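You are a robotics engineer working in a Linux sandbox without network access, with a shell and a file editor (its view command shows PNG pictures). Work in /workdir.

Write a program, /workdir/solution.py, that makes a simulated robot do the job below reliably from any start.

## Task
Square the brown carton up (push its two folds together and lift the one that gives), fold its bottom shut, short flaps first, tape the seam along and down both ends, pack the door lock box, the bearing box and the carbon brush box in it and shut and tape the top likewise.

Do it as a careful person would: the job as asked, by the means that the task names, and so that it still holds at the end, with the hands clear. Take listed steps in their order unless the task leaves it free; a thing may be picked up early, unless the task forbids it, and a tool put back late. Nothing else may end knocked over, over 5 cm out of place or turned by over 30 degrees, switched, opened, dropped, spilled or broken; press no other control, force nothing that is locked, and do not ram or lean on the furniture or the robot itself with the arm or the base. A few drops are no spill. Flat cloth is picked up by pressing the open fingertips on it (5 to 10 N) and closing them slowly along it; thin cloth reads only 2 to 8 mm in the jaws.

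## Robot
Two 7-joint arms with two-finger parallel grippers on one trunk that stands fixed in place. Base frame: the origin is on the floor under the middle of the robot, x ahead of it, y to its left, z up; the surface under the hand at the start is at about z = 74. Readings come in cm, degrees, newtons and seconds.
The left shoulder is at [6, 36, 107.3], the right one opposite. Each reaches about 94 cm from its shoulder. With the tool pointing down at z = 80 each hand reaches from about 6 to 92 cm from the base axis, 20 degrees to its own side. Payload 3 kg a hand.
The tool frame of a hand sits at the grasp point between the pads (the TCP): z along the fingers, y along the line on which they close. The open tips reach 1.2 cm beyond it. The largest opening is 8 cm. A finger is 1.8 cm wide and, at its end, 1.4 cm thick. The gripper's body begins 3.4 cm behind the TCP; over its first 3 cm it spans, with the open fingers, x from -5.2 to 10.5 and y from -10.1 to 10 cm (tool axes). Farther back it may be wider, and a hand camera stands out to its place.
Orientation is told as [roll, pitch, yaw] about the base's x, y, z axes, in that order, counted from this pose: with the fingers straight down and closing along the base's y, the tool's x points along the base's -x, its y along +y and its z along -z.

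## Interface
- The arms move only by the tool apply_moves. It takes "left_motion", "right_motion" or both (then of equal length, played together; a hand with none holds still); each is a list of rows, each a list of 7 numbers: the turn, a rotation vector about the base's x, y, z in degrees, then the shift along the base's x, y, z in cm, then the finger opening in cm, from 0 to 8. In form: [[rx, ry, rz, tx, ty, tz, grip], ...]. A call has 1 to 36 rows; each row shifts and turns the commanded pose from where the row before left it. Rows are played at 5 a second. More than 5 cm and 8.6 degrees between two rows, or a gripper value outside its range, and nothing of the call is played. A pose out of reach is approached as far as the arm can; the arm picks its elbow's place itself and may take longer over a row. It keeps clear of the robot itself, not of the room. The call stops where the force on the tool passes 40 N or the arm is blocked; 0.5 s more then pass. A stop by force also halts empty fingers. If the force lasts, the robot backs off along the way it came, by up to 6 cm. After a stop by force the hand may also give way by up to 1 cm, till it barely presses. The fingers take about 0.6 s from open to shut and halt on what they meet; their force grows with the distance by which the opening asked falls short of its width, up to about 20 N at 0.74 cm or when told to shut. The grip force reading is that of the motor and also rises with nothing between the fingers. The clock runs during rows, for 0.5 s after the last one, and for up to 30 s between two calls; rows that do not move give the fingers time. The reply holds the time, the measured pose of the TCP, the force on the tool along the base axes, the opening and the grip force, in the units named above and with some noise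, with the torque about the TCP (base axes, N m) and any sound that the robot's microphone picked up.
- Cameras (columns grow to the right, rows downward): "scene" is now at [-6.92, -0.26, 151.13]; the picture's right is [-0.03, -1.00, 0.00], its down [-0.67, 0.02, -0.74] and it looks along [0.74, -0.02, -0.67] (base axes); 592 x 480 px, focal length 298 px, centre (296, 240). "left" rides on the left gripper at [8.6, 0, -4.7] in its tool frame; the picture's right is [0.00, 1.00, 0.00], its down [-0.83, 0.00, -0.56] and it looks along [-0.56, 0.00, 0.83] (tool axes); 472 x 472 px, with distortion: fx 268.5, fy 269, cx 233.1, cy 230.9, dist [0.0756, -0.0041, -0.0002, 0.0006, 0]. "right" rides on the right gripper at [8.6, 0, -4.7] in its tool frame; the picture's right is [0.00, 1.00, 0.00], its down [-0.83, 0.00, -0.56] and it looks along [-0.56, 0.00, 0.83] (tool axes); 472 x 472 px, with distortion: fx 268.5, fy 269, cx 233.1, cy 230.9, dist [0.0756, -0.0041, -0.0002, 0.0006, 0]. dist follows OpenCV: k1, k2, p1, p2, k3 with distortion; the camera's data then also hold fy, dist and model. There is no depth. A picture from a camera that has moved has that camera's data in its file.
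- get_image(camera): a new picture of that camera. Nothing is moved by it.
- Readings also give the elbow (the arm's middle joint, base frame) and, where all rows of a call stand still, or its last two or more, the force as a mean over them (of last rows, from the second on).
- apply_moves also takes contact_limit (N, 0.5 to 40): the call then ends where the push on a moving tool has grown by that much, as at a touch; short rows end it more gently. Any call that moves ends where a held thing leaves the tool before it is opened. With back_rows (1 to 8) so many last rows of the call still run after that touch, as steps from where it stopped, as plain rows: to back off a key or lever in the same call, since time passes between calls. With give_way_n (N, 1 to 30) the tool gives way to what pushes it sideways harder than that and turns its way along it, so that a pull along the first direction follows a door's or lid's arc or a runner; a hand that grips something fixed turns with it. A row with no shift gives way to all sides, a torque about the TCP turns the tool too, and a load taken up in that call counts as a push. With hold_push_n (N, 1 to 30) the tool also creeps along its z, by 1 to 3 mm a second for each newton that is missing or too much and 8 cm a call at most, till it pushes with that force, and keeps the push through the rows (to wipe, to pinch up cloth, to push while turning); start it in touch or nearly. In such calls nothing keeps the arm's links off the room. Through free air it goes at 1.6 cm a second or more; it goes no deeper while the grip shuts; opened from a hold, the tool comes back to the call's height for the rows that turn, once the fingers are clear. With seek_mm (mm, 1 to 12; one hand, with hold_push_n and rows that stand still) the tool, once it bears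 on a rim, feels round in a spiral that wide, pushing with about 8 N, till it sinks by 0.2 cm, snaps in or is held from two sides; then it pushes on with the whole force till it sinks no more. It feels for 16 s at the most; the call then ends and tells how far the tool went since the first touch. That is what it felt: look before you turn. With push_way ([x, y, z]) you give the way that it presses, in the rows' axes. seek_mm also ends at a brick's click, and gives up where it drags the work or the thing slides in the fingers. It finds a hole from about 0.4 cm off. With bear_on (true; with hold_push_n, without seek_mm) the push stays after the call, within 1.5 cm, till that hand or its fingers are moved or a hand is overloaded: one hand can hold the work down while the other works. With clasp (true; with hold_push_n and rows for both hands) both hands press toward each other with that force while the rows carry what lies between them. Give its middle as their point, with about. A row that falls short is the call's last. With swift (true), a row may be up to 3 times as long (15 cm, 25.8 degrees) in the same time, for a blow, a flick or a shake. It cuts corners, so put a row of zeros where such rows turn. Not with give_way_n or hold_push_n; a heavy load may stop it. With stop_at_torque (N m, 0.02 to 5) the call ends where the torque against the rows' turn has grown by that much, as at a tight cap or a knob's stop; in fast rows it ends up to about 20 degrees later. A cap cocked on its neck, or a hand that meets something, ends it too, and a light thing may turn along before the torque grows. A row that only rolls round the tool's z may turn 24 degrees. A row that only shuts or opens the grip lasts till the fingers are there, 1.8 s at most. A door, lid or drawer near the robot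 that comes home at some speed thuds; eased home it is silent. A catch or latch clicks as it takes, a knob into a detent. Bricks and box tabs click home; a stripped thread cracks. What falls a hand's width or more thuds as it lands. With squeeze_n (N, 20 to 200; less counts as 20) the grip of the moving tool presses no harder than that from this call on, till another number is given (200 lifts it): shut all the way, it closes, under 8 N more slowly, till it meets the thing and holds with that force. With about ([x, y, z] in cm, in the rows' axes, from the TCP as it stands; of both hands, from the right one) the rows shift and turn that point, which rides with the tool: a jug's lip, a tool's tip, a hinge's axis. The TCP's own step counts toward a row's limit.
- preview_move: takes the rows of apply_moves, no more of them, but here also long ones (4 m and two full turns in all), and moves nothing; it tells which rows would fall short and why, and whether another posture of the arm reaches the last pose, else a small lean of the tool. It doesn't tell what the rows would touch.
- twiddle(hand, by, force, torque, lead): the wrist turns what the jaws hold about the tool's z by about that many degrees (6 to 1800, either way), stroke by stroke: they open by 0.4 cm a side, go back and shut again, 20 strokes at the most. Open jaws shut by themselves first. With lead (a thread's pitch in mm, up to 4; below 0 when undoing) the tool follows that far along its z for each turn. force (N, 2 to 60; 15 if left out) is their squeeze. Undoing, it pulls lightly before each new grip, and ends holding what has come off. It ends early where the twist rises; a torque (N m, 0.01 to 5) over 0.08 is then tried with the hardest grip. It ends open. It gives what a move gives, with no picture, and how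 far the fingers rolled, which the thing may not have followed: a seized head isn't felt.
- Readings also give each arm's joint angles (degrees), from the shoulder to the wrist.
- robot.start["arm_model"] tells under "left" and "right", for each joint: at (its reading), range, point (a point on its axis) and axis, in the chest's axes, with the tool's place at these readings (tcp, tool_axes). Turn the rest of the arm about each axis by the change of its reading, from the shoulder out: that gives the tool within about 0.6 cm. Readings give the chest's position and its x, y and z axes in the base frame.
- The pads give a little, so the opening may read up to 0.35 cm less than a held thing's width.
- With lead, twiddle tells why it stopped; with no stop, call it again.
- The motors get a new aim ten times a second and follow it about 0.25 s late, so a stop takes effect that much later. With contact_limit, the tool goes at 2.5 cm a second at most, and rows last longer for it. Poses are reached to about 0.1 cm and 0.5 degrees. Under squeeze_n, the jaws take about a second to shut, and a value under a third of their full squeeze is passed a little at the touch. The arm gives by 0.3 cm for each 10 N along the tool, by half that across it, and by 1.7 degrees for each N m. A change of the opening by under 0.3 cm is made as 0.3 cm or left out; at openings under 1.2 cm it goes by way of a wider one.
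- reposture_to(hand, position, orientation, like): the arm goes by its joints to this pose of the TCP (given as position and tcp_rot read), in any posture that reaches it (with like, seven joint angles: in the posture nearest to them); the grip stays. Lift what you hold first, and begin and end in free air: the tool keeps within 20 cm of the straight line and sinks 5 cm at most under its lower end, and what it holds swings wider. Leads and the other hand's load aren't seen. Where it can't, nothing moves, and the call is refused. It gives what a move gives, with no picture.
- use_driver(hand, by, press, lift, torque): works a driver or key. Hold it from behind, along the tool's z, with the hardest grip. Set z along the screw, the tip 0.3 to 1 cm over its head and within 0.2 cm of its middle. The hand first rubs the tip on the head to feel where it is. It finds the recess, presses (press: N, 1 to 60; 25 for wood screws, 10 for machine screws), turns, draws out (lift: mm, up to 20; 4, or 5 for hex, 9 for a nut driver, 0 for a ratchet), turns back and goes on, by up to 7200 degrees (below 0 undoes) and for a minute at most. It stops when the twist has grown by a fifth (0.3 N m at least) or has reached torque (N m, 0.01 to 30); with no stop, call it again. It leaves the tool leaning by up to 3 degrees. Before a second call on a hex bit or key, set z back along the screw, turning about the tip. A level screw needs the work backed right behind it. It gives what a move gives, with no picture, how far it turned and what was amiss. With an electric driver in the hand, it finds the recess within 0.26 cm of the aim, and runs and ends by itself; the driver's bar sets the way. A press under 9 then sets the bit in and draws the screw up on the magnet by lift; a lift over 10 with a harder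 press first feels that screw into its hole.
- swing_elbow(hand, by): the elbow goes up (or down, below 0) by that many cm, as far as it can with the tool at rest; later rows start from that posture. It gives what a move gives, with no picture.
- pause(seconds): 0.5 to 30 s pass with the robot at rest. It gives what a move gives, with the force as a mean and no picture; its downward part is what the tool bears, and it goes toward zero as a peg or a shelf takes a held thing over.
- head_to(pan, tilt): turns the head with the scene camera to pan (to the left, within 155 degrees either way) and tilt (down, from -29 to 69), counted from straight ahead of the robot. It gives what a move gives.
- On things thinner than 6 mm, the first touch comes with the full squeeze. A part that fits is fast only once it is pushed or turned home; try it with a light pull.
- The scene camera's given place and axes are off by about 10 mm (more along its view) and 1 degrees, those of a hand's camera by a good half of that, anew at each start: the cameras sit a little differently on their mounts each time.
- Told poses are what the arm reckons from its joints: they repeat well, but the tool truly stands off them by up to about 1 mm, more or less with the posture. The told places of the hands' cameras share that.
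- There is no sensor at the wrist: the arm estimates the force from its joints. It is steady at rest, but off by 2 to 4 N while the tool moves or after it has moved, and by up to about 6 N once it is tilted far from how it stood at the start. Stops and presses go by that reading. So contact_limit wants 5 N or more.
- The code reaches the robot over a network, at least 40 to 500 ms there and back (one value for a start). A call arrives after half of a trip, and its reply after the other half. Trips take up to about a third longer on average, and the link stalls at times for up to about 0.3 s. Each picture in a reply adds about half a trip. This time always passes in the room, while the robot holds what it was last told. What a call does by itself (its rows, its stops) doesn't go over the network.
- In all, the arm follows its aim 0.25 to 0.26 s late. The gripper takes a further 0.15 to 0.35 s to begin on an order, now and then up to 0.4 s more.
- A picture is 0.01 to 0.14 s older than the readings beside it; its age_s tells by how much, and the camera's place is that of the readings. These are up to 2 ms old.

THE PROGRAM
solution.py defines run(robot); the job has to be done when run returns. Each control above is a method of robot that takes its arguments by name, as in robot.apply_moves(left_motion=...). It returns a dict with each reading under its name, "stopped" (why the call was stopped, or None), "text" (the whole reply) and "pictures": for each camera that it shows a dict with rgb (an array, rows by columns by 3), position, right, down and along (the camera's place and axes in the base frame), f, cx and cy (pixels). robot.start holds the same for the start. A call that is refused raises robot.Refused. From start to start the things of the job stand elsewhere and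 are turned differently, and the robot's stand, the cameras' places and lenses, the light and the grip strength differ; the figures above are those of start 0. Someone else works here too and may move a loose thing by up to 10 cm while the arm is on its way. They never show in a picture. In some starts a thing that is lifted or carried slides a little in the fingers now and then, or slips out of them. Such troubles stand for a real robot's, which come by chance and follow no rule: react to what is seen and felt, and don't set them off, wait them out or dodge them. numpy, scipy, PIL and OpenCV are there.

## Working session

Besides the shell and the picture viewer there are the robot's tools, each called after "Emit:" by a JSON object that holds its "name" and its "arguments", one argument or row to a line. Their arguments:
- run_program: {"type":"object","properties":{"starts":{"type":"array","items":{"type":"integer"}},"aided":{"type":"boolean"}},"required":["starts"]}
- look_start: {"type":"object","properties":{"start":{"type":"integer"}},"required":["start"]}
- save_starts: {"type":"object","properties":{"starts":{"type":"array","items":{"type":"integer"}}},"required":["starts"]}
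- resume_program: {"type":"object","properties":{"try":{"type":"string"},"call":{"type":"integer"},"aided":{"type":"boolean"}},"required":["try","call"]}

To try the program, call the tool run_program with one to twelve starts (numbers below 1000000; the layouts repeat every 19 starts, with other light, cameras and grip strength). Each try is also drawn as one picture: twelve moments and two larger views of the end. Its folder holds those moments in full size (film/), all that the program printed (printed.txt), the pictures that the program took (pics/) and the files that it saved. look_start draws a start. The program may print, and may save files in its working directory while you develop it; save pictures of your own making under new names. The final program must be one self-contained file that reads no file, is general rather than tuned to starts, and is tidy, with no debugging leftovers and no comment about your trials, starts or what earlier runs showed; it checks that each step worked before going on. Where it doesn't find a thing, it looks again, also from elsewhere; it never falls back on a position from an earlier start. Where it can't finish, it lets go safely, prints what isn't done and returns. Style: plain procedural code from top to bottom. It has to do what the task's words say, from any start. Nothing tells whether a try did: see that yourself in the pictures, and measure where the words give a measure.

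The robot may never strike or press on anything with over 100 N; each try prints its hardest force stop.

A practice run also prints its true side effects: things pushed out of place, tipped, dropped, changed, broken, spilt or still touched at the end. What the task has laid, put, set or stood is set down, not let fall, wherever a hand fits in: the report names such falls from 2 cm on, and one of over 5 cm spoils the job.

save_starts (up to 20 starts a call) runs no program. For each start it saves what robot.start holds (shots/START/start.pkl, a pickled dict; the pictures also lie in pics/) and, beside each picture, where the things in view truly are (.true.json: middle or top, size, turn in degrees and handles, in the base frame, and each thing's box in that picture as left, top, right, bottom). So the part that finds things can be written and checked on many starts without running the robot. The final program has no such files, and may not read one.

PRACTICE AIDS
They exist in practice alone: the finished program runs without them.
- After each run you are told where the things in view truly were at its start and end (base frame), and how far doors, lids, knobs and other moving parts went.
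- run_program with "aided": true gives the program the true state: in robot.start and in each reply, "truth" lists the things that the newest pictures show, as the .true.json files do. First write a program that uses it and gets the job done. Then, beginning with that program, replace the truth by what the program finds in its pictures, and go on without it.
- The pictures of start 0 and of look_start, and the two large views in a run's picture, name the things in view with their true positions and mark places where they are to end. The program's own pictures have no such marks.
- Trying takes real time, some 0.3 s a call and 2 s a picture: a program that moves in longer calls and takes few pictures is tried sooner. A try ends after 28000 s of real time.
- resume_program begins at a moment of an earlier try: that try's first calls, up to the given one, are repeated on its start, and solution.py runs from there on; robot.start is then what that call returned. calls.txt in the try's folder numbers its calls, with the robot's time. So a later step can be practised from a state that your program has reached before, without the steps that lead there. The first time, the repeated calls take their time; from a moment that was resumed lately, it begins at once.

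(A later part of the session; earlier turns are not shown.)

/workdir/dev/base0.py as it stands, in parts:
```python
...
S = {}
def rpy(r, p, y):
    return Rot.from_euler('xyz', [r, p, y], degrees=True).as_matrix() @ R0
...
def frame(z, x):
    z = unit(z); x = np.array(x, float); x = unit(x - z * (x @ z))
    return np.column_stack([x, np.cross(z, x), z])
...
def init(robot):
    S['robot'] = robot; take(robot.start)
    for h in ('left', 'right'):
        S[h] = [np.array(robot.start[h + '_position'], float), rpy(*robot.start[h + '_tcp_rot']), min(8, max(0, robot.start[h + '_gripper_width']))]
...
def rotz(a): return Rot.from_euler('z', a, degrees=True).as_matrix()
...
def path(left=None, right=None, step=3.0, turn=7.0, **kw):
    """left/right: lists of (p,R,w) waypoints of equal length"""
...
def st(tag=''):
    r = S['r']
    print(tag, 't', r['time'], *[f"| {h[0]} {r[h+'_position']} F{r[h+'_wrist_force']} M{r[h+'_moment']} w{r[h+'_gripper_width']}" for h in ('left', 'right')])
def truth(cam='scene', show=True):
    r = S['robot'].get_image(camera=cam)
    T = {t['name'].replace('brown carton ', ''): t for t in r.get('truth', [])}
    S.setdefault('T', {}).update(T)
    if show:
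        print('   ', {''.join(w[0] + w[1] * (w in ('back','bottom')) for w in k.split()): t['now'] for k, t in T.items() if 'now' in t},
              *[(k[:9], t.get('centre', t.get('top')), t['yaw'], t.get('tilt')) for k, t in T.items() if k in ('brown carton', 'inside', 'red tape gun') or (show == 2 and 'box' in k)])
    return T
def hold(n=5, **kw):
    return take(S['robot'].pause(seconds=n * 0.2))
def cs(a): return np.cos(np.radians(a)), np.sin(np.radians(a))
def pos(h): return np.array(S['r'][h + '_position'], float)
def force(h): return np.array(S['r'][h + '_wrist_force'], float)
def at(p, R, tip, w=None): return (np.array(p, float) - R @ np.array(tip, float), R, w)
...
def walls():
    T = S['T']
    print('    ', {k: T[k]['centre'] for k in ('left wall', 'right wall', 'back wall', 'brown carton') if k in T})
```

```bash
cd /workdir; cat > dev/s1.py <<'EOF'
def both(ps,**kw): return path(left=[p[0] for p in ps],right=[p[1] for p in ps],**kw)
def flap_pose(c,half,side,ang,r,lean,up=0,gap=0.9):
    o=Y*side
    R=frame(-Z*cs(lean)[0]-o*cs(lean)[1],-X)
    d=Z*cs(ang)[0]-o*cs(ang)[1]; n=o*cs(ang)[0]+Z*cs(ang)[1]
    p=c+o*half+d*r+n*gap+Z*up
    return at(p,R,[0,-side*4.7,0.5],8)
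def pair(*a,**k): return [flap_pose(a[0],a[1],s,*a[2:],**k) for s in (1,-1)]
def short_flaps(c):
    both([pair(c,10.15,-40,5,20,up=8),pair(c,10.15,-20,4,20)]);st()
    ps=[pair(c,10.15,a,np.interp(a,[0,90,170],[4,3,3.2]),np.interp(a,[100,160],[20,0])) for a in range(-10,171,10)]
    both(ps[:11],step=1);st(90);truth()
    both(ps[11:],step=1);st(170);truth()
    both(ps[-2:8:-1],step=1);truth()
    both([pair(c,10.15,60,3,20,up=12)]);truth()
def pin(c,a,z,w):
    n=rotz(a)@X
    return (c*[1,1,0]-n*7.2+Z*z,frame(-Z,rotz(a)@Y),w)
def yaw_turn(c,yaw,c2,top=98.3):
    path(left=[(S['left'][0]+Y*15+Z*3,None)])
    path(right=[pin(c,yaw,top+6,4),pin(c,yaw,top-1.5,4)])
    path(right=[pin(c,yaw,top-1.5,0)]);hold(5)
    path(right=[pin(c+(c2-c)*t,yaw+(90-yaw)*t,top-1.4,0) for t in np.linspace(0,1,19)[1:]],turn=5);st()
    path(right=[pin(c2,90,top-1.4,4)]);path(right=[pin(c2,90,top+6,4)]);truth();walls()
def long_flaps(c):
    both([pair(c,7.2,-50,6,35,up=10),pair(c,7.2,-30,5,35)]);st()
    for a in (10,30,50,70,88):
        r=both([pair(c,7.2,b,5-b/60,35) for b in (a-10,a)],step=1);st(a);truth()
        if r['stopped']: break
    both([pair(c,7.2,b,3.5,35) for b in (60,30,0) if b<a]+[pair(c,7.2,-50,6,35,up=10)],step=1.5);truth();walls()
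EOF
cat dev/base0.py dev/s1.py - > solution.py <<'EOF'
def run(robot):
    init(robot)
    c=np.array([64.9,-4.95,90.8])
    both([((S['left'][0]+Y*4+Z*10,None),(S['right'][0]-Y*4+Z*10,None))])
    short_flaps(c)
    T=S['T']; c=np.array(T['inside']['top'])
    yaw_turn(c,T['inside']['yaw']+90,np.array([67,-8,0.]))
    c=np.array(T['inside']['top']);c[2]=91.2
    long_flaps(c)
EOF
```

```text
(no output)
```

Emit:
{"name": "resume_program", "arguments": {
  "try": "runs/014_start7",
  "call": 58,
  "aided": true
}}

```text
start 7: the program crashed; ended at 133 s after 10 calls; force stops 0; side effects: none; picture: runs/017_start7/film.png
truly, at the start (base frame, cm): brown carton middle [66.0, -12.8, 74.2], turned -80.0 degrees; door lock box middle [64.7, 18.5, 76.0], turned 158.0 degrees; brown carton inside top [61.6, -13.6, 81.3], turned -80.0 degrees; bearing box middle [83.3, 24.3, 75.0], turned -155.0 degrees; carbon brush box middle [83.4, 8.0, 75.3], turned 49.0 degrees; brown carton back bottom flap middle [59.9, -28.1, 75.1], turned to 0.0 degrees (shut 90.0, open 0.0); brown carton back wall middle [68.4, -26.6, 75.1], turned to 178.0 degrees (shut 90.0, open 0.0); brown carton front bottom flap middle [57.5, -14.3, 74.2], turned to 0.0 degrees (shut 90.0, open 0.0); brown carton left bottom flap middle [57.4, -11.3, 74.8], turned to 0.0 degrees (shut 90.0, open 0.0); brown carton left wall middle [65.5, -9.8, 74.8], turned to 2.0 degrees (shut 90.0, open 0.0); brown carton back top flap middle [76.9, -25.1, 75.1], turned to 0.0 degrees (shut 90.0, open 0.0); brown carton front top flap middle [74.5, -11.3, 74.2], turned to 0.0 degrees (shut 90.0, open 0.0); brown carton left top flap middle [73.6, -8.4, 74.8], turned to 0.0 degrees (shut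 90.0, open 0.0); red tape gun middle [81.4, -55.6, 76.9], turned 23.0 degrees
truly, at the end (base frame, cm): brown carton middle [57.9, -4.8, 86.1], turned -90.0 degrees; door lock box middle [64.1, 19.9, 76.0], turned 169.0 degrees; brown carton inside top [65.0, -4.8, 90.6], turned -90.0 degrees; bearing box middle [83.3, 24.3, 75.0], turned -155.0 degrees; carbon brush box middle [83.4, 8.0, 75.3], turned 49.0 degrees; brown carton left bottom flap middle [65.0, 1.7, 90.8], turned to 91.0 degrees (shut 90.0, open 0.0); brown carton right bottom flap middle [65.1, -11.6, 90.7], turned to 91.4 degrees (shut 90.0, open 0.0); brown carton front bottom flap middle [57.9, -4.8, 94.8], turned to 0.0 degrees (shut 90.0, open 0.0); brown carton back bottom flap middle [72.2, -5.1, 94.8], turned to 0.0 degrees (shut 90.0, open 0.0); brown carton left wall middle [65.1, 5.2, 86.1], turned to 89.1 degrees (shut 90.0, open 0.0); brown carton right wall middle [65.0, -15.1, 86.1], turned to 89.1 degrees (shut 90.0, open 0.0); brown carton back wall middle [72.2, -5.1, 86.1], turned to 90.9 degrees (shut 90.0, open 0.0); brown carton left top flap middle [65.1, 5.2, 77.9], turned to 0.0 degrees (shut 90.0, open 0.0); brown carton right top flap middle [65.0, -15.1, 77.9], turned to -0.0 degrees (shut 90.0, open 0.0); brown carton front top flap middle [57.9, -4.8, 77.5], turned to 0.7 degrees (shut 90.0, open 0.0); brown carton back top flap middle [72.2, -5.1, 77.5], turned to 0.3 degrees (shut 90.0, open 0.0)
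truly, parts that move: brown carton back bottom flap turns from 90 (shut) to 0 (open) degrees: 0 at the start, 0 to 0 on the way, 0 at the end; brown carton back wall turns from 90 (shut) to 0 (open) degrees: 178 at the start, 90.2 to 178 on the way, 90.9 at the end; brown carton front bottom flap turns from 90 (shut) to 0 (open) degrees: 0 at the start, 0 to 0 on the way, 0 at the end; brown carton left bottom flap turns from 90 (shut) to 0 (open) degrees: 0 at the start, 0 to 166.4 on the way, 91 at the end; brown carton left wall turns from 90 (shut) to 0 (open) degrees: 2 at the start, 2 to 89.8 on the way, 89.1 at the end; brown carton back top flap turns from 90 (shut) to 0 (open) degrees: 0 at the start, -0.1 to 0.7 on the way, 0.3 at the end; brown carton front top flap turns from 90 (shut) to 0 (open) degrees: 0 at the start, -0.2 to 0.7 on the way, 0.7 at the end; brown carton left top flap turns from 90 (shut) to 0 (open) degrees: 0 at the start, 0 to 0 on the way, 0 at the end
 t 119.3 | l [64.9, 11.95, 93.25] F[2.7, -0.2, 0.8] M[-0.01, 0.13, -0.06] w7.96 | r [64.87, -21.95, 93.21] F[0.3, -0.5, 0.4] M[0.03, 0.0, 0.13] w7.96
90 t 122.5 | l [65.08, 7.08, 91.06] F[2.5, 6.0, 8.3] M[-0.34, 0.34, -0.08] w7.92 | r [65.05, -17.02, 91.03] F[-1.6, -5.3, 7.5] M[0.26, -0.17, 0.17] w7.92
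    {'rw': 89.8, 'lw': 89.8, 'lbof': 82.0, 'rbof': 83.0, 'rtf': -0.0, 'ltf': 0.0, 'fbof': 0.0, 'babof': 0.0, 'baw': 90.2, 'ftf': -0.2, 'batf': 0.7} ('brown car', [58.0, -4.9, 86.1], -91.0, 90)
170 t 125.8 | l [64.91, 8.23, 88.61] F[1.5, -6.3, 4.8] M[0.28, 0.01, 0.05] w7.99 | r [64.88, -18.14, 88.59] F[0.0, 2.4, 1.9] M[0.07, -0.02, -0.05] w7.99
    {'rw': 89.8, 'lw': 89.8, 'rbof': 166.9, 'lbof': 166.4, 'rtf': -0.0, 'ltf': 0.0, 'baw': 90.2, 'fbof': 0.0, 'babof': 0.0, 'ftf': 0.7, 'batf': -0.1} ('brown car', [57.9, -4.9, 86.1], -91.0, 90)
    {'lbof': 91.0, 'rbof': 91.4, 'lw': 89.1, 'rw': 89.1, 'rtf': -0.0, 'ltf': 0.0, 'fbof': 0.0, 'babof': 0.0, 'baw': 90.9, 'ftf': 0.7, 'batf': 0.3} ('brown car', [57.9, -4.8, 86.1], -90.0, 90)
    {'lbof': 91.0, 'rbof': 91.4, 'fbof': 0.0, 'babof': 0.0, 'lw': 89.1, 'rw': 89.1, 'baw': 90.9, 'ltf': 0.0, 'rtf': -0.0, 'ftf': 0.7, 'batf': 0.3} ('brown car', [57.9, -4.8, 86.1], -90.0, 90)
Traceback (most recent call last):
  File "solution.py", line 148, in run
    T=S['T']; c=np.array(T['inside']['top'])
                         ~^^^^^^^^^^
KeyError: 'inside'
```

```bash
cd /workdir; cut -c1-200 runs/017_start7/printed.txt; tail -1 runs/017_start7/calls.txt
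```

```text
 t 119.3 | l [64.9, 11.95, 93.25] F[2.7, -0.2, 0.8] M[-0.01, 0.13, -0.06] w7.96 | r [64.87, -21.95, 93.21] F[0.3, -0.5, 0.4] M[0.03, 0.0, 0.13] w7.96
90 t 122.5 | l [65.08, 7.08, 91.06] F[2.5, 6.0, 8.3] M[-0.34, 0.34, -0.08] w7.92 | r [65.05, -17.02, 91.03] F[-1.6, -5.3, 7.5] M[0.26, -0.17, 0.17] w7.92
    {'rw': 89.8, 'lw': 89.8, 'lbof': 82.0, 'rbof': 83.0, 'rtf': -0.0, 'ltf': 0.0, 'fbof': 0.0, 'babof': 0.0, 'baw': 90.2, 'ftf': -0.2, 'batf': 0.7} ('brown car', [58.0, -4.9, 86.1], -91.0, 90)
170 t 125.8 | l [64.91, 8.23, 88.61] F[1.5, -6.3, 4.8] M[0.28, 0.01, 0.05] w7.99 | r [64.88, -18.14, 88.59] F[0.0, 2.4, 1.9] M[0.07, -0.02, -0.05] w7.99
    {'rw': 89.8, 'lw': 89.8, 'rbof': 166.9, 'lbof': 166.4, 'rtf': -0.0, 'ltf': 0.0, 'baw': 90.2, 'fbof': 0.0, 'babof': 0.0, 'ftf': 0.7, 'batf': -0.1} ('brown car', [57.9, -4.9, 86.1], -91.0, 90)
    {'lbof': 91.0, 'rbof': 91.4, 'lw': 89.1, 'rw': 89.1, 'rtf': -0.0, 'ltf': 0.0, 'fbof': 0.0, 'babof': 0.0, 'baw': 90.9, 'ftf': 0.7, 'batf': 0.3} ('brown car', [57.9, -4.8, 86.1], -90.0, 90)
    {'lbof': 91.0, 'rbof': 91.4, 'fbof': 0.0, 'babof': 0.0, 'lw': 89.1, 'rw': 89.1, 'baw': 90.9, 'ltf': 0.0, 'rtf': -0.0, 'ftf': 0.7, 'batf': 0.3} ('brown car', [57.9, -4.8, 86.1], -90.0, 90)
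Traceback (most recent call last):
  File "solution.py", line 148, in run
    T=S['T']; c=np.array(T['inside']['top'])
                         ~^^^^^^^^^^
KeyError: 'inside'
68 132.4 s get_image
```

```bash
cd /workdir; cat >> dev/s1.py <<'EOF'
def carton(show=True):
    """centre and yaw of the long axis, from the truth of the newest picture"""
    T=truth(show=show)
    if 'inside' in T: return np.array(T['inside']['top']),T['inside']['yaw']
    if 'brown carton' in T and 'back wall' in T:
        return (np.array(T['brown carton']['centre'])+np.array(T['back wall']['centre']))/2,T['brown carton']['yaw']
    print('no carton',list(T)); return np.array(S['T']['inside']['top']),S['T']['inside']['yaw']
EOF
cat dev/base0.py dev/s1.py - > solution.py <<'EOF'
def run(robot):
    init(robot)
    yaw_turn(np.array([65,-4.9,0]),0,np.array([67,-8,0.]))
    c,a=carton();c[2]=91.2
    long_flaps(c)
EOF
```

```text
(no output)
```

Emit:
{"name": "resume_program", "arguments": {
  "try": "runs/017_start7",
  "call": 68,
  "aided": true
}}

```text
start 7: the program ran to its end; ended at 171 s after 22 calls; force stops 0; side effects: none; picture: runs/018_start7/film.png
truly, at the start (base frame, cm): brown carton middle [66.0, -12.8, 74.2], turned -80.0 degrees; door lock box middle [64.7, 18.5, 76.0], turned 158.0 degrees; brown carton inside top [61.6, -13.6, 81.3], turned -80.0 degrees; bearing box middle [83.3, 24.3, 75.0], turned -155.0 degrees; carbon brush box middle [83.4, 8.0, 75.3], turned 49.0 degrees; brown carton back bottom flap middle [59.9, -28.1, 75.1], turned to 0.0 degrees (shut 90.0, open 0.0); brown carton back wall middle [68.4, -26.6, 75.1], turned to 178.0 degrees (shut 90.0, open 0.0); brown carton front bottom flap middle [57.5, -14.3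, 74.2], turned to 0.0 degrees (shut 90.0, open 0.0); brown carton left bottom flap middle [57.4, -11.3, 74.8], turned to 0.0 degrees (shut 90.0, open 0.0); brown carton left wall middle [65.5, -9.8, 74.8], turned to 2.0 degrees (shut 90.0, open 0.0); brown carton back top flap middle [76.9, -25.1, 75.1], turned to 0.0 degrees (shut 90.0, open 0.0); brown carton front top flap middle [74.5, -11.3, 74.2], turned to 0.0 degrees (shut 90.0, open 0.0); brown carton left top flap middle [73.6, -8.4, 74.8], turned to 0.0 degrees (shut 90.0, open 0.0); red tape gun middle [81.4, -55.6, 76.9], turned 23.0 degrees
truly, at the end (base frame, cm): brown carton middle [67.0, -15.2, 86.1], turned 0.0 degrees; door lock box middle [64.1, 19.9, 76.0], turned 169.0 degrees; brown carton inside top [67.1, -8.1, 90.6], turned 0.0 degrees; bearing box middle [83.3, 24.3, 75.0], turned -155.0 degrees; carbon brush box middle [83.4, 8.0, 75.3], turned 49.0 degrees; brown carton back bottom flap middle [67.7, -3.3, 93.8], turned to 42.7 degrees (shut 90.0, open 0.0); brown carton front bottom flap middle [67.0, -12.8, 93.8], turned to 43.2 degrees (shut 90.0, open 0.0); brown carton back wall middle [67.7, -0.9, 86.1], turned to 92.8 degrees (shut 90.0, open 0.0); brown carton left bottom flap middle [60.8, -8.2, 90.8], turned to 90.9 degrees (shut 90.0, open 0.0); brown carton right bottom flap middle [74.0, -7.9, 90.7], turned to 91.3 degrees (shut 90.0, open 0.0); brown carton left wall middle [57.2, -8.0, 86.1], turned to 87.2 degrees (shut 90.0, open 0.0); brown carton right wall middle [77.6, -8.1, 86.1], turned to 87.2 degrees (shut 90.0, open 0.0); brown carton back top flap middle [67.7, -0.9, 77.5], turned to 0.3 degrees (shut 90.0, open 0.0); brown carton front top flap middle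 [67.0, -15.2, 77.5], turned to 0.8 degrees (shut 90.0, open 0.0); brown carton left top flap middle [57.2, -8.0, 77.9], turned to 0.0 degrees (shut 90.0, open 0.0); brown carton right top flap middle [77.6, -8.1, 77.9], turned to -0.0 degrees (shut 90.0, open 0.0)
truly, parts that move: brown carton back bottom flap turns from 90 (shut) to 0 (open) degrees: 0 at the start, 0 to 82.7 on the way, 42.7 at the end; brown carton back wall turns from 90 (shut) to 0 (open) degrees: 178 at the start, 90.2 to 178 on the way, 92.8 at the end; brown carton front bottom flap turns from 90 (shut) to 0 (open) degrees: 0 at the start, -0.1 to 83.9 on the way, 43.2 at the end; brown carton left bottom flap turns from 90 (shut) to 0 (open) degrees: 0 at the start, 0 to 166.4 on the way, 90.9 at the end; brown carton left wall turns from 90 (shut) to 0 (open) degrees: 2 at the start, 2 to 89.8 on the way, 87.2 at the end; brown carton back top flap turns from 90 (shut) to 0 (open) degrees: 0 at the start, -0.1 to 0.7 on the way, 0.3 at the end; brown carton front top flap turns from 90 (shut) to 0 (open) degrees: 0 at the start, -0.2 to 0.8 on the way, 0.8 at the end; brown carton left top flap turns from 90 (shut) to 0 (open) degrees: 0 at the start, 0 to 0 on the way, 0 at the end
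.2, 86.1], 0.0, 90) ('inside', [67.0, -8.1, 90.6], 0.0, None)
 t 155.4 | l [67.04, 6.52, 92.9] F[3.4, 0.3, 3.6] M[0.04, 0.19, -0.36] w7.96 | r [66.9, -22.64, 92.84] F[-1.2, -0.2, -0.7] M[0.1, -0.05, -0.03] w7.99
10 t 157.2 | l [67.14, 3.54, 93.84] F[2.4, 5.4, 2.1] M[-0.1, 0.11, -0.31] w7.88 | r [66.95, -19.7, 93.93] F[-0.6, -3.5, -1.4] M[0.01, -0.05, 0.07] w7.92
    {'fbof': 9.5, 'babof': 9.5, 'baw': 92.8, 'lbof': 90.9, 'rbof': 91.3, 'batf': 0.3, 'lw': 87.2, 'rw': 87.2, 'ltf': 0.0, 'rtf': -0.0} ('brown car', [67.0, -15.3, 86.3], 0.0, 90) ('inside', [67.0, -8.1, 90.7], 0.0, None)
30 t 159.2 | l [67.17, 2.13, 93.39] F[2.6, 8.3, 4.5] M[-0.16, 0.23, -0.26] w7.88 | r [67.02, -18.27, 93.43] F[-0.5, -7.4, 1.9] M[0.26, 0.06, 0.15] w7.92
    {'babof': 27.2, 'fbof': 26.6, 'baw': 92.8, 'lbof': 90.9, 'rbof': 91.3, 'lw': 87.2, 'batf': 0.3, 'rw': 87.2, 'ltf': 0.0, 'rtf': -0.0} ('brown car', [67.0, -15.2, 86.1], 0.0, 90) ('inside', [67.1, -8.0, 90.6], 0.0, None)
50 t 161.3 | l [67.17, 0.92, 92.56] F[3.1, 6.8, 6.0] M[-0.23, 0.06, -0.21] w7.92 | r [67.05, -17.08, 92.6] F[-2.6, -4.8, 3.7] M[0.19, -0.13, 0.05] w7.96
    {'babof': 44.7, 'fbof': 44.0, 'baw': 92.8, 'lbof': 90.9, 'rbof': 91.3, 'lw': 87.2, 'batf': 0.4, 'rw': 87.2, 'ltf': 0.0, 'rtf': -0.0} ('brown car', [67.1, -15.2, 86.1], 0.0, 90) ('inside', [67.1, -8.0, 90.6], 0.0, None)
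70 t 163.4 | l [67.18, 0.14, 91.57] F[2.8, 3.9, 9.0] M[-0.2, 0.17, -0.19] w7.99 | r [67.07, -16.31, 91.59] F[-1.4, -2.7, 7.0] M[0.24, 0.01, 0.14] w7.99
    {'fbof': 61.9, 'babof': 62.5, 'baw': 92.8, 'lbof': 90.9, 'rbof': 91.3, 'lw': 87.2, 'batf': 0.2, 'rw': 87.2, 'ltf': 0.0, 'rtf': -0.0} ('brown car', [67.1, -15.2, 86.1], 0.0, 90) ('inside', [67.1, -8.1, 90.6], 0.0, None)
88 t 165.5 | l [67.18, -0.26, 90.43] F[2.1, 1.0, 10.3] M[-0.21, 0.11, -0.06] w7.99 | r [67.07, -15.87, 90.41] F[-0.3, 1.6, 6.8] M[0.18, 0.03, 0.15] w7.99
    {'fbof': 83.9, 'baw': 92.8, 'babof': 82.7, 'lbof': 90.9, 'rbof': 91.3, 'batf': 0.3, 'lw': 87.2, 'rw': 87.2, 'ltf': 0.0, 'rtf': -0.0} ('brown car', [67.1, -15.2, 86.1], 0.0, 90) ('inside', [67.1, -8.0, 90.6], 0.0, None)
    {'babof': 42.7, 'fbof': 43.2, 'baw': 92.8, 'lbof': 90.9, 'rbof': 91.3, 'lw': 87.2, 'rw': 87.2, 'batf': 0.3, 'ltf': 0.0, 'rtf': -0.0} ('brown car', [67.0, -15.2, 86.1], 0.0, 90) ('inside', [67.1, -8.1, 90.6], 0.0, None) ('red tape ', [81.4, -55.6, 76.9], 23.0, 0)
     {'left wall': [57.2, -8.0, 86.1], 'right wall': [77.6, -8.1, 86.1], 'back wall': [67.7, -0.9, 86.1], 'brown carton': [67.0, -15.2, 86.1]}
```

```bash
cd /workdir; cut -c1-250 runs/018_start7/printed.txt | head -12; tail -1 runs/018_start7/calls.txt
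```

```text
 t 147.6 | l [64.92, 22.61, 107.02] F[-0.1, -1.2, 0.0] M[0.01, -0.07, 0.07] w7.96 | r [66.99, -15.15, 96.94] F[-0.5, 0.5, -0.5] M[-0.08, 0.02, 0.04] w0.3
    {'fbof': -0.1, 'lbof': 90.9, 'rbof': 91.3, 'babof': 0.0, 'lw': 87.2, 'rw': 87.2, 'baw': 92.8, 'ltf': 0.0, 'rtf': -0.0, 'batf': 0.3} ('brown car', [67.0, -15.2, 86.1], 0.0, 90) ('inside', [67.0, -8.1, 90.6], 0.0, None)
     {'left wall': [57.1, -8.0, 86.1], 'right wall': [77.5, -8.0, 86.1], 'back wall': [67.6, -0.9, 86.1], 'brown carton': [67.0, -15.2, 86.1]}
    {'fbof': -0.1, 'lbof': 90.9, 'rbof': 91.3, 'babof': 0.0, 'lw': 87.2, 'rw': 87.2, 'baw': 92.8, 'ltf': 0.0, 'rtf': -0.0, 'batf': 0.3} ('brown car', [67.0, -15.2, 86.1], 0.0, 90) ('inside', [67.0, -8.1, 90.6], 0.0, None)
 t 155.4 | l [67.04, 6.52, 92.9] F[3.4, 0.3, 3.6] M[0.04, 0.19, -0.36] w7.96 | r [66.9, -22.64, 92.84] F[-1.2, -0.2, -0.7] M[0.1, -0.05, -0.03] w7.99
10 t 157.2 | l [67.14, 3.54, 93.84] F[2.4, 5.4, 2.1] M[-0.1, 0.11, -0.31] w7.88 | r [66.95, -19.7, 93.93] F[-0.6, -3.5, -1.4] M[0.01, -0.05, 0.07] w7.92
    {'fbof': 9.5, 'babof': 9.5, 'baw': 92.8, 'lbof': 90.9, 'rbof': 91.3, 'batf': 0.3, 'lw': 87.2, 'rw': 87.2, 'ltf': 0.0, 'rtf': -0.0} ('brown car', [67.0, -15.3, 86.3], 0.0, 90) ('inside', [67.0, -8.1, 90.7], 0.0, None)
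30 t 159.2 | l [67.17, 2.13, 93.39] F[2.6, 8.3, 4.5] M[-0.16, 0.23, -0.26] w7.88 | r [67.02, -18.27, 93.43] F[-0.5, -7.4, 1.9] M[0.26, 0.06, 0.15] w7.92
    {'babof': 27.2, 'fbof': 26.6, 'baw': 92.8, 'lbof': 90.9, 'rbof': 91.3, 'lw': 87.2, 'batf': 0.3, 'rw': 87.2, 'ltf': 0.0, 'rtf': -0.0} ('brown car', [67.0, -15.2, 86.1], 0.0, 90) ('inside', [67.1, -8.0, 90.6], 0.0, None)
50 t 161.3 | l [67.17, 0.92, 92.56] F[3.1, 6.8, 6.0] M[-0.23, 0.06, -0.21] w7.92 | r [67.05, -17.08, 92.6] F[-2.6, -4.8, 3.7] M[0.19, -0.13, 0.05] w7.96
    {'babof': 44.7, 'fbof': 44.0, 'baw': 92.8, 'lbof': 90.9, 'rbof': 91.3, 'lw': 87.2, 'batf': 0.4, 'rw': 87.2, 'ltf': 0.0, 'rtf': -0.0} ('brown car', [67.1, -15.2, 86.1], 0.0, 90) ('inside', [67.1, -8.0, 90.6], 0.0, None)
70 t 163.4 | l [67.18, 0.14, 91.57] F[2.8, 3.9, 9.0] M[-0.2, 0.17, -0.19] w7.99 | r [67.07, -16.31, 91.59] F[-1.4, -2.7, 7.0] M[0.24, 0.01, 0.14] w7.99
90 170.5 s get_image
```

```bash
cd /workdir; cat >> dev/s1.py <<'EOF'
ROLLER=np.array([-17.9,-3.5,-1.0])
def gunR(el,yaw=0):
    return rotz(yaw)@frame(Y,[-cs(el)[0],0,cs(el)[1]])
def gun(p,el,yaw=0): return at(p,gunR(el,yaw),ROLLER,0)
def take_gun(h,a):
    u=rotz(a)@X; g=np.array([h[0],h[1],75.9])+u*5.8; R=frame(-Z,-u)
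    path(right=[(g+Z*22,R,5),(g+Z*5,R,5)]);path(right=[(g,R,5)],step=1.5);path(right=[(g,R,0)]);hold(5)
    path(right=[(g+Z*3,R,0)],step=1);path(right=[(g+Z*28,R,0)]);st('gun')
def straddle(c,z,w=5,e=50,dx=-6.5):
    R=frame([cs(e)[0],0,-cs(e)[1]],-X)
    return at([c[0]+dx,c[1],z],R,[0.9,0,1.2],w)
EOF
cat dev/base0.py dev/s1.py - > solution.py <<'EOF'
def run(robot):
    init(robot)
    c=np.array([67.35,-8.05,91.4])
    path(right=[(S['right'][0]+Z*5-Y*10,None)])
    take_gun([73.4,-60.8],23)
    path(left=[straddle(c,104),straddle(c,97)]);st()
    path(left=[straddle(c,93)],step=1);st();truth()
    path(left=[straddle(c,91.4)],step=0.5);st();truth()
    path(left=[straddle(c,90.4)],step=0.5);st();truth()
    path(right=[gun(c+[14,-20,8],60),gun(c+[14,0,6],80)]);st();truth()
    print(S['r']['right_joint angles'],S['r']['left_joint angles'])
    path(right=[gun(c+[14,0,-5],80)]);st();truth()
    path(right=[gun(c+[10.5,0,-5],80)],contact_limit=6,step=0.4);st();truth()
    print('roller',pos('right')+S['right'][1]@ROLLER-c)
EOF
```

```text
(no output)
```

Emit:
{"name": "resume_program", "arguments": {
  "try": "runs/018_start7",
  "call": 90,
  "aided": true
}}

```text
start 7: the program ran to its end; ended at 209 s after 23 calls; force stops 0; side effects: wc carton back bottom is still touched; wc carton front bottom is still touched; wc gun is still touched; picture: runs/019_start7/film.png
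truly, at the start (base frame, cm): brown carton middle [66.0, -12.8, 74.2], turned -80.0 degrees; door lock box middle [64.7, 18.5, 76.0], turned 158.0 degrees; brown carton inside top [61.6, -13.6, 81.3], turned -80.0 degrees; bearing box middle [83.3, 24.3, 75.0], turned -155.0 degrees; carbon brush box middle [83.4, 8.0, 75.3], turned 49.0 degrees; brown carton back bottom flap middle [59.9, -28.1, 75.1], turned to 0.0 degrees (shut 90.0, open 0.0); brown carton back wall middle [68.4, -26.6, 75.1], turned to 178.0 degrees (shut 90.0, open 0.0); brown carton front bottom flap middle [57.5, -14.3, 74.2], turned to 0.0 degrees (shut 90.0, open 0.0); brown carton left bottom flap middle [57.4, -11.3, 74.8], turned to 0.0 degrees (shut 90.0, open 0.0); brown carton left wall middle [65.5, -9.8, 74.8], turned to 2.0 degrees (shut 90.0, open 0.0); brown carton back top flap middle [76.9, -25.1, 75.1], turned to 0.0 degrees (shut 90.0, open 0.0); brown carton front top flap middle [74.5, -11.3, 74.2], turned to 0.0 degrees (shut 90.0, open 0.0); brown carton left top flap middle [73.6, -8.4, 74.8], turned to 0.0 degrees (shut 90.0, open 0.0); red tape gun middle [81.4, -55.6, 76.9], turned 23.0 degrees
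truly, at the end (base frame, cm): brown carton middle [66.7, -13.7, 86.1], turned -3.0 degrees; door lock box middle [64.1, 19.9, 76.0], turned 169.0 degrees; brown carton inside top [67.0, -6.6, 90.6], turned -3.0 degrees; bearing box middle [83.3, 24.3, 75.0], turned -155.0 degrees; carbon brush box middle [83.4, 8.0, 75.3], turned 49.0 degrees; brown carton left bottom flap middle [60.7, -6.4, 90.8], turned to 90.9 degrees (shut 90.0, open 0.0); red tape gun middle [80.7, -49.7, 105.8], turned 12.0 degrees; brown carton front bottom flap middle [66.8, -10.2, 91.2], turned to 90.3 degrees (shut 90.0, open 0.0); brown carton left wall middle [57.2, -6.1, 86.1], turned to 87.2 degrees (shut 90.0, open 0.0); brown carton back bottom flap middle [67.8, -3.0, 91.2], turned to 90.4 degrees (shut 90.0, open 0.0); brown carton back wall middle [68.0, 0.6, 86.1], turned to 92.8 degrees (shut 90.0, open 0.0); brown carton right bottom flap middle [74.0, -6.7, 90.7], turned to 91.3 degrees (shut 90.0, open 0.0); brown carton left top flap middle [57.2, -6.1, 77.9], turned to 0.0 degrees (shut 90.0, open 0.0); brown carton front top flap middle [66.7, -13.7, 77.5], turned to 1.0 degrees (shut 90.0, open 0.0); brown carton right wall middle [77.5, -7.1, 86.1], turned to 87.2 degrees (shut 90.0, open 0.0); brown carton back top flap middle [68.0, 0.4, 77.5], turned to 2.7 degrees (shut 90.0, open 0.0)
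truly, parts that move: brown carton back bottom flap turns from 90 (shut) to 0 (open) degrees: 0 at the start, 0 to 90.4 on the way, 90.4 at the end; brown carton back wall turns from 90 (shut) to 0 (open) degrees: 178 at the start, 90.9 to 178 on the way, 92.8 at the end; brown carton front bottom flap turns from 90 (shut) to 0 (open) degrees: 0 at the start, -0.1 to 90.3 on the way, 90.3 at the end; brown carton left bottom flap turns from 90 (shut) to 0 (open) degrees: 0 at the start, 0 to 91 on the way, 90.9 at the end; brown carton left wall turns from 90 (shut) to 0 (open) degrees: 2 at the start, 2 to 89.1 on the way, 87.2 at the end; brown carton back top flap turns from 90 (shut) to 0 (open) degrees: 0 at the start, 0 to 4 on the way, 2.7 at the end; brown carton front top flap turns from 90 (shut) to 0 (open) degrees: 0 at the start, -0.2 to 1.1 on the way, 1 at the end; brown carton left top flap turns from 90 (shut) to 0 (open) degrees: 0 at the start, 0 to 0 on the way, 0 at the end
e ', [81.4, -55.6, 104.9], 23.0, 0)
 t 194.3 | l [60.77, -8.25, 93.53] F[-2.2, -1.9, 13.9] M[-0.12, -0.21, 0.2] w4.88 | r [78.68, -58.57, 103.93] F[-0.6, -1.6, -4.5] M[-0.08, 0.14, 0.13] w2.18
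    {'lbof': 90.9, 'fbof': 75.1, 'lw': 87.2, 'babof': 84.6, 'rbof': 91.3, 'baw': 92.8, 'ltf': 0.0, 'ftf': -0.1, 'rw': 87.2, 'batf': 4.0} ('brown car', [66.7, -13.6, 86.1], -3.0, 90) ('inside', [67.0, -6.4, 90.6], -3.0, None) ('red tape ', [81.3, -55.6, 104.9], 23.0, 0)
 t 196.3 | l [60.77, -8.28, 92.85] F[0.1, -2.0, 19.4] M[-0.1, -0.07, -0.02] w4.85 | r [78.67, -58.57, 103.94] F[-0.7, -1.6, -4.4] M[-0.06, 0.13, 0.12] w2.18
    {'lbof': 90.9, 'fbof': 89.7, 'lw': 87.2, 'babof': 90.4, 'baw': 92.8, 'rbof': 91.3, 'ltf': 0.0, 'ftf': 1.1, 'rw': 87.2, 'batf': 2.8} ('brown car', [66.7, -13.7, 86.1], -3.0, 90) ('inside', [67.0, -6.6, 90.6], -3.0, None) ('red tape ', [81.3, -55.6, 104.9], 23.0, 0)
short right 49.42 [-13.7, 64.3, -15.2, 18.5, 19.7, 106.2, -33.4]
 t 198.7 | l [60.77, -8.29, 92.84] F[-1.4, -1.4, 19.7] M[0.09, -0.07, 0.15] w4.88 | r [78.25, -55.25, 105.26] F[0.1, 1.2, -4.5] M[-0.15, 0.25, 0.16] w2.18
    {'lbof': 90.9, 'fbof': 90.1, 'lw': 87.2, 'babof': 90.4, 'baw': 92.8, 'rbof': 91.3, 'ltf': 0.0, 'ftf': 1.0, 'rw': 87.2, 'batf': 2.8} ('brown car', [66.7, -13.7, 86.1], -3.0, 90) ('inside', [67.0, -6.6, 90.6], -3.0, None) ('red tape ', [81.3, -52.7, 106.3], 16.0, 10)
[-13.7, 64.3, -15.2, 18.5, 19.7, 106.2, -33.4] [52.5, 29.3, -14.2, 107.9, -58.8, 22.0, 93.8]
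short right 47.86 [-12.8, 60.3, -13.5, 25.9, 17.7, 103.8, -33.3]
 t 201.3 | l [60.77, -8.28, 92.84] F[-0.6, -2.2, 18.8] M[0.04, -0.05, 0.07] w4.88 | r [78.16, -54.78, 105.25] F[-0.4, -0.1, -4.2] M[-0.14, 0.17, -0.06] w2.18
    {'lbof': 90.9, 'fbof': 90.2, 'lw': 87.2, 'babof': 90.4, 'baw': 92.8, 'rbof': 91.3, 'ltf': 0.0, 'ftf': 1.0, 'rw': 87.2, 'batf': 2.7} ('brown car', [66.7, -13.7, 86.1], -3.0, 90) ('inside', [67.0, -6.6, 90.6], -3.0, None) ('red tape ', [81.3, -52.3, 106.2], 16.0, 11)
short right 44.9 [-13.1, 64.0, -11.9, 19.2, 20.0, 110.1, -26.0]
 t 208.4 | l [60.77, -8.29, 92.83] F[-0.6, -1.5, 19.4] M[0.11, 0.02, 0.12] w4.88 | r [77.42, -51.94, 104.93] F[0.8, 0.7, -3.4] M[-0.32, 0.3, 0.07] w2.18
    {'lbof': 90.9, 'fbof': 90.3, 'lw': 87.2, 'babof': 90.4, 'baw': 92.8, 'rbof': 91.3, 'ltf': 0.0, 'ftf': 1.0, 'rw': 87.2, 'batf': 2.7} ('brown car', [66.7, -13.7, 86.1], -3.0, 90) ('inside', [67.0, -6.6, 90.6], -3.0, None) ('red tape ', [80.7, -49.7, 105.8], 12.0, 16)
roller [ 28.20838961 -43.72208321  11.378111  ]
```

```bash
cd /workdir; cut -c1-250 runs/019_start7/printed.txt | head -12; tail -1 runs/019_start7/calls.txt
```

```text
gun t 186.8 | l [67.04, 8.41, 102.08] F[2.4, 0.2, -0.2] M[-0.12, 0.08, -0.24] w7.96 | r [78.68, -58.52, 103.95] F[0.9, 0.5, -5.7] M[-0.29, 0.25, 0.02] w2.18
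 t 190.0 | l [60.77, -8.13, 98.47] F[1.7, -0.8, 1.8] M[-0.18, -0.01, 0.07] w4.96 | r [78.69, -58.54, 103.97] F[-0.9, -0.6, -4.3] M[-0.28, 0.15, 0.06] w2.18
 t 191.8 | l [60.78, -8.24, 94.79] F[0.2, -3.2, 6.8] M[-0.01, -0.1, 0.18] w4.96 | r [78.69, -58.57, 103.91] F[-0.2, -1.3, -4.3] M[-0.12, 0.15, 0.1] w2.18
    {'lbof': 90.9, 'fbof': 54.3, 'babof': 74.3, 'lw': 87.2, 'rbof': 91.3, 'baw': 92.8, 'ltf': 0.0, 'rw': 87.2, 'ftf': -0.0, 'batf': 3.9} ('brown car', [66.7, -13.6, 86.1], -3.0, 90) ('inside', [67.0, -6.4, 90.6], -3.0, None) ('red tape ', [81.4, -55.
 t 194.3 | l [60.77, -8.25, 93.53] F[-2.2, -1.9, 13.9] M[-0.12, -0.21, 0.2] w4.88 | r [78.68, -58.57, 103.93] F[-0.6, -1.6, -4.5] M[-0.08, 0.14, 0.13] w2.18
    {'lbof': 90.9, 'fbof': 75.1, 'lw': 87.2, 'babof': 84.6, 'rbof': 91.3, 'baw': 92.8, 'ltf': 0.0, 'ftf': -0.1, 'rw': 87.2, 'batf': 4.0} ('brown car', [66.7, -13.6, 86.1], -3.0, 90) ('inside', [67.0, -6.4, 90.6], -3.0, None) ('red tape ', [81.3, -55.
 t 196.3 | l [60.77, -8.28, 92.85] F[0.1, -2.0, 19.4] M[-0.1, -0.07, -0.02] w4.85 | r [78.67, -58.57, 103.94] F[-0.7, -1.6, -4.4] M[-0.06, 0.13, 0.12] w2.18
    {'lbof': 90.9, 'fbof': 89.7, 'lw': 87.2, 'babof': 90.4, 'baw': 92.8, 'rbof': 91.3, 'ltf': 0.0, 'ftf': 1.1, 'rw': 87.2, 'batf': 2.8} ('brown car', [66.7, -13.7, 86.1], -3.0, 90) ('inside', [67.0, -6.6, 90.6], -3.0, None) ('red tape ', [81.3, -55.6
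short right 49.42 [-13.7, 64.3, -15.2, 18.5, 19.7, 106.2, -33.4]
 t 198.7 | l [60.77, -8.29, 92.84] F[-1.4, -1.4, 19.7] M[0.09, -0.07, 0.15] w4.88 | r [78.25, -55.25, 105.26] F[0.1, 1.2, -4.5] M[-0.15, 0.25, 0.16] w2.18
    {'lbof': 90.9, 'fbof': 90.1, 'lw': 87.2, 'babof': 90.4, 'baw': 92.8, 'rbof': 91.3, 'ltf': 0.0, 'ftf': 1.0, 'rw': 87.2, 'batf': 2.8} ('brown car', [66.7, -13.7, 86.1], -3.0, 90) ('inside', [67.0, -6.6, 90.6], -3.0, None) ('red tape ', [81.3, -52.7
[-13.7, 64.3, -15.2, 18.5, 19.7, 106.2, -33.4] [52.5, 29.3, -14.2, 107.9, -58.8, 22.0, 93.8]
113 208.9 s get_image
```

View /workdir/runs/019_start7/film.png

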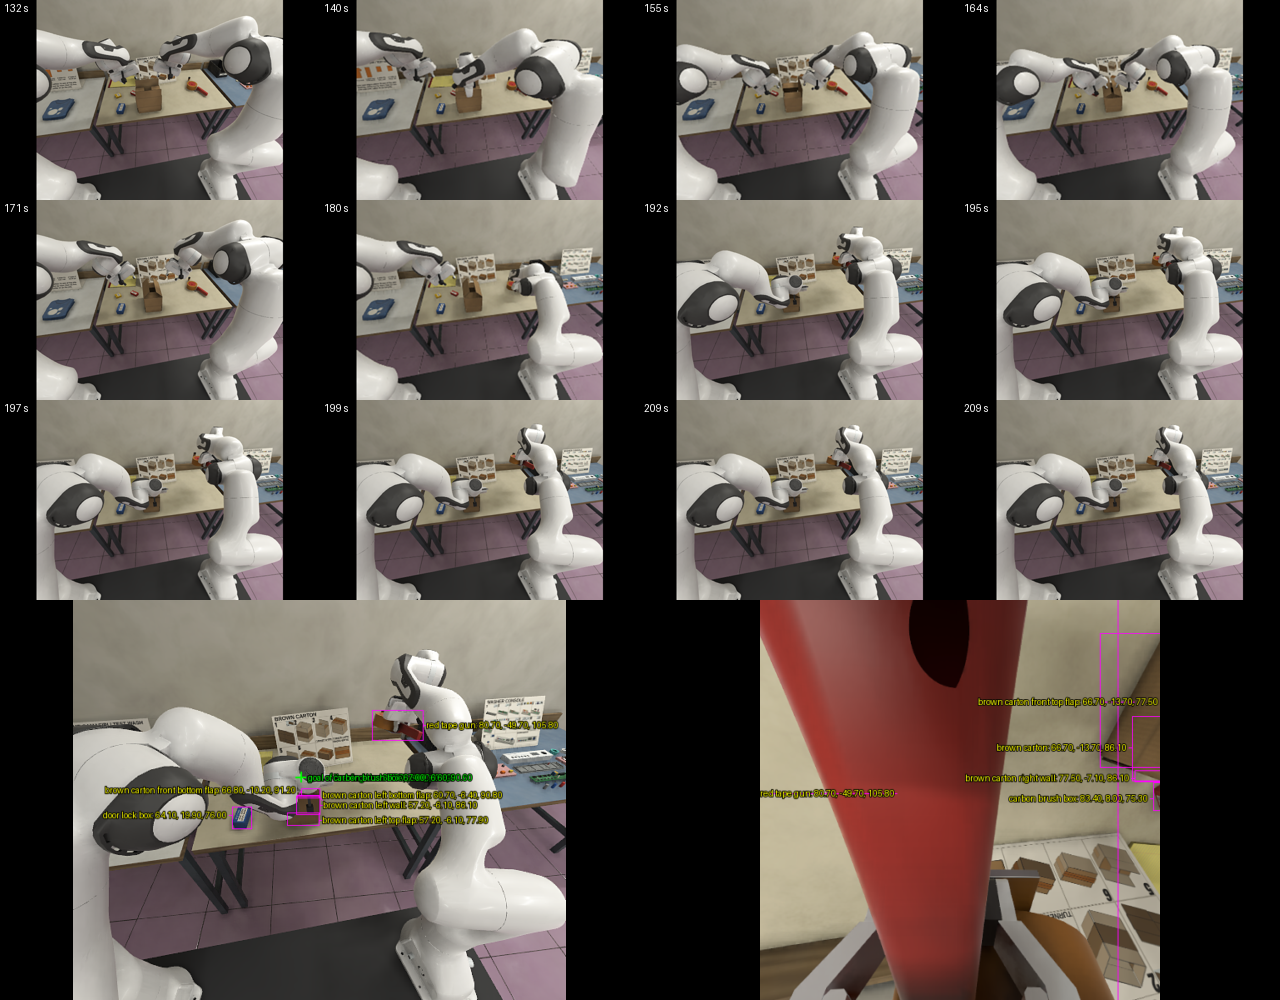

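```bash
cd /workdir; cat dev/base0.py dev/s1.py - > solution.py <<'EOF'
def run(robot):
    init(robot); S['right'][2]=0; S['left'][0]=S['left'][0]-Z*1.0
    c=np.array([67.35,-6.6,91.4]); ya=-2.8
    def G(x,z,el,y=0): return gun(c+rotz(ya)@[x,y,z],el,ya)
    def rol(): print('roller',(rotz(-ya)@(pos('right')+rpy(*S['r']['right_tcp_rot'])@ROLLER-c)).round(2),force('right'),S['r']['right_moment'],force('left'))
    path(right=[([62,-45,105],None)])
    path(right=[G(8,4,60,-25),G(14,4,80,-15),G(14,4,80)]);st();truth()
    print(S['r']['right_joint angles'],S['r']['left_joint angles'])
    path(right=[G(14,-5,80)]);rol();truth()
    path(right=[G(10.5,-5,80)],contact_limit=6,step=0.4);rol();truth()
    robot.get_image(camera='left')
EOF
```

```text
(no output)
```

Emit:
{"name": "resume_program", "arguments": {
  "try": "runs/019_start7",
  "call": 113,
  "aided": true
}}

```text
start 7: the program ran to its end; ended at 226 s after 8 calls; force stops 0; side effects: wc carton back bottom is still touched; wc carton front bottom is still touched; wc gun is still touched; picture: runs/020_start7/film.png
truly, at the start (base frame, cm): brown carton middle [66.0, -12.8, 74.2], turned -80.0 degrees; door lock box middle [64.7, 18.5, 76.0], turned 158.0 degrees; brown carton inside top [61.6, -13.6, 81.3], turned -80.0 degrees; bearing box middle [83.3, 24.3, 75.0], turned -155.0 degrees; carbon brush box middle [83.4, 8.0, 75.3], turned 49.0 degrees; brown carton back bottom flap middle [59.9, -28.1, 75.1], turned to 0.0 degrees (shut 90.0, open 0.0); brown carton back wall middle [68.4, -26.6, 75.1], turned to 178.0 degrees (shut 90.0, open 0.0); brown carton front bottom flap middle [57.5, -14.3, 74.2], turned to 0.0 degrees (shut 90.0, open 0.0); brown carton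 left bottom flap middle [57.4, -11.3, 74.8], turned to 0.0 degrees (shut 90.0, open 0.0); brown carton left wall middle [65.5, -9.8, 74.8], turned to 2.0 degrees (shut 90.0, open 0.0); brown carton back top flap middle [76.9, -25.1, 75.1], turned to 0.0 degrees (shut 90.0, open 0.0); brown carton front top flap middle [74.5, -11.3, 74.2], turned to 0.0 degrees (shut 90.0, open 0.0); brown carton left top flap middle [73.6, -8.4, 74.8], turned to 0.0 degrees (shut 90.0, open 0.0); red tape gun middle [81.4, -55.6, 76.9], turned 23.0 degrees
truly, at the end (base frame, cm): brown carton middle [66.7, -13.7, 86.1], turned -3.0 degrees; door lock box middle [64.1, 19.9, 76.0], turned 169.0 degrees; brown carton left bottom flap middle [60.7, -6.4, 90.8], turned to 90.8 degrees (shut 90.0, open 0.0); red tape gun middle [80.8, -7.5, 101.5], turned -4.0 degrees; brown carton front bottom flap middle [66.8, -10.1, 91.2], turned to 90.3 degrees (shut 90.0, open 0.0); brown carton left wall middle [57.1, -6.1, 86.1], turned to 87.2 degrees (shut 90.0, open 0.0); brown carton back bottom flap middle [67.8, -3.0, 91.2], turned to 90.4 degrees (shut 90.0, open 0.0); brown carton back wall middle [68.0, 0.6, 86.1], turned to 92.8 degrees (shut 90.0, open 0.0); brown carton left top flap middle [57.2, -6.1, 77.9], turned to 0.0 degrees (shut 90.0, open 0.0); leaflet middle [106.2, -18.8, 87.3], turned -83.0 degrees
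truly, parts that move: brown carton back bottom flap turns from 90 (shut) to 0 (open) degrees: 0 at the start, 0 to 90.4 on the way, 90.4 at the end; brown carton back wall turns from 90 (shut) to 0 (open) degrees: 178 at the start, 92.8 to 178 on the way, 92.8 at the end; brown carton front bottom flap turns from 90 (shut) to 0 (open) degrees: 0 at the start, 0 to 90.3 on the way, 90.3 at the end; brown carton left bottom flap turns from 90 (shut) to 0 (open) degrees: 0 at the start, 0 to 90.9 on the way, 90.8 at the end; brown carton left wall turns from 90 (shut) to 0 (open) degrees: 2 at the start, 2 to 87.2 on the way, 87.2 at the end; brown carton back top flap turns from 90 (shut) to 0 (open) degrees: 0 at the start, 0 to 4 on the way, 2.7 at the end; brown carton front top flap turns from 90 (shut) to 0 (open) degrees: 0 at the start, -0.2 to 1.1 on the way, 0.9 at the end; brown carton left top flap turns from 90 (shut) to 0 (open) degrees: 0 at the start, 0 to 0 on the way, 0 at the end
 t 218.4 | l [60.78, -8.26, 92.81] F[-0.4, -3.1, 18.4] M[0.09, -0.13, 0.12] w4.88 | r [81.74, -6.43, 113.68] F[-2.3, 2.3, -5.1] M[0.13, 0.2, -0.16] w2.18
    {'lbof': 90.9, 'fbof': 90.3, 'lw': 87.2, 'babof': 90.4, 'baw': 92.8, 'ltf': 0.0, 'ftf': 0.9, 'batf': 2.8} ('brown car', [66.7, -13.7, 86.1], -3.0, 90) ('inside', [67.0, -6.5, 90.6], -3.0, None) ('red tape ', [84.0, -7.5, 110.4], -3.0, 90)
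[8.1, 45.8, -0.2, 65.8, 94.4, 79.9, 58.1] [52.5, 29.4, -14.1, 107.9, -58.7, 22.1, 93.7]
roller [13.92 -0.23 -4.96] [ 0.8  4.9 -6.1] [0.25, 0.24, 0.15] [-0.7 -3.1 18.7]
    {'lbof': 90.8, 'fbof': 90.3, 'lw': 87.2, 'babof': 90.4, 'baw': 92.8, 'ltf': 0.0, 'ftf': 0.9, 'batf': 2.8} ('brown car', [66.7, -13.7, 86.1], -3.0, 90) ('inside', [67.0, -6.5, 90.6], -3.0, None) ('red tape ', [84.0, -7.5, 101.4], -5.0, 90)
roller [11.2  -0.32 -4.92] [ 5.7  2.5 -6. ] [0.35, -0.79, 0.1] [-1.8 -3.3 18.9]
    {'lbof': 90.8, 'fbof': 90.3, 'lw': 87.2, 'babof': 90.4, 'baw': 92.8, 'ltf': 0.0, 'ftf': 0.9, 'batf': 2.7} ('brown car', [66.7, -13.7, 86.1], -3.0, 90) ('inside', [67.0, -6.5, 90.6], -3.0, None) ('red tape ', [80.8, -7.5, 101.5], -4.0, 90)
```

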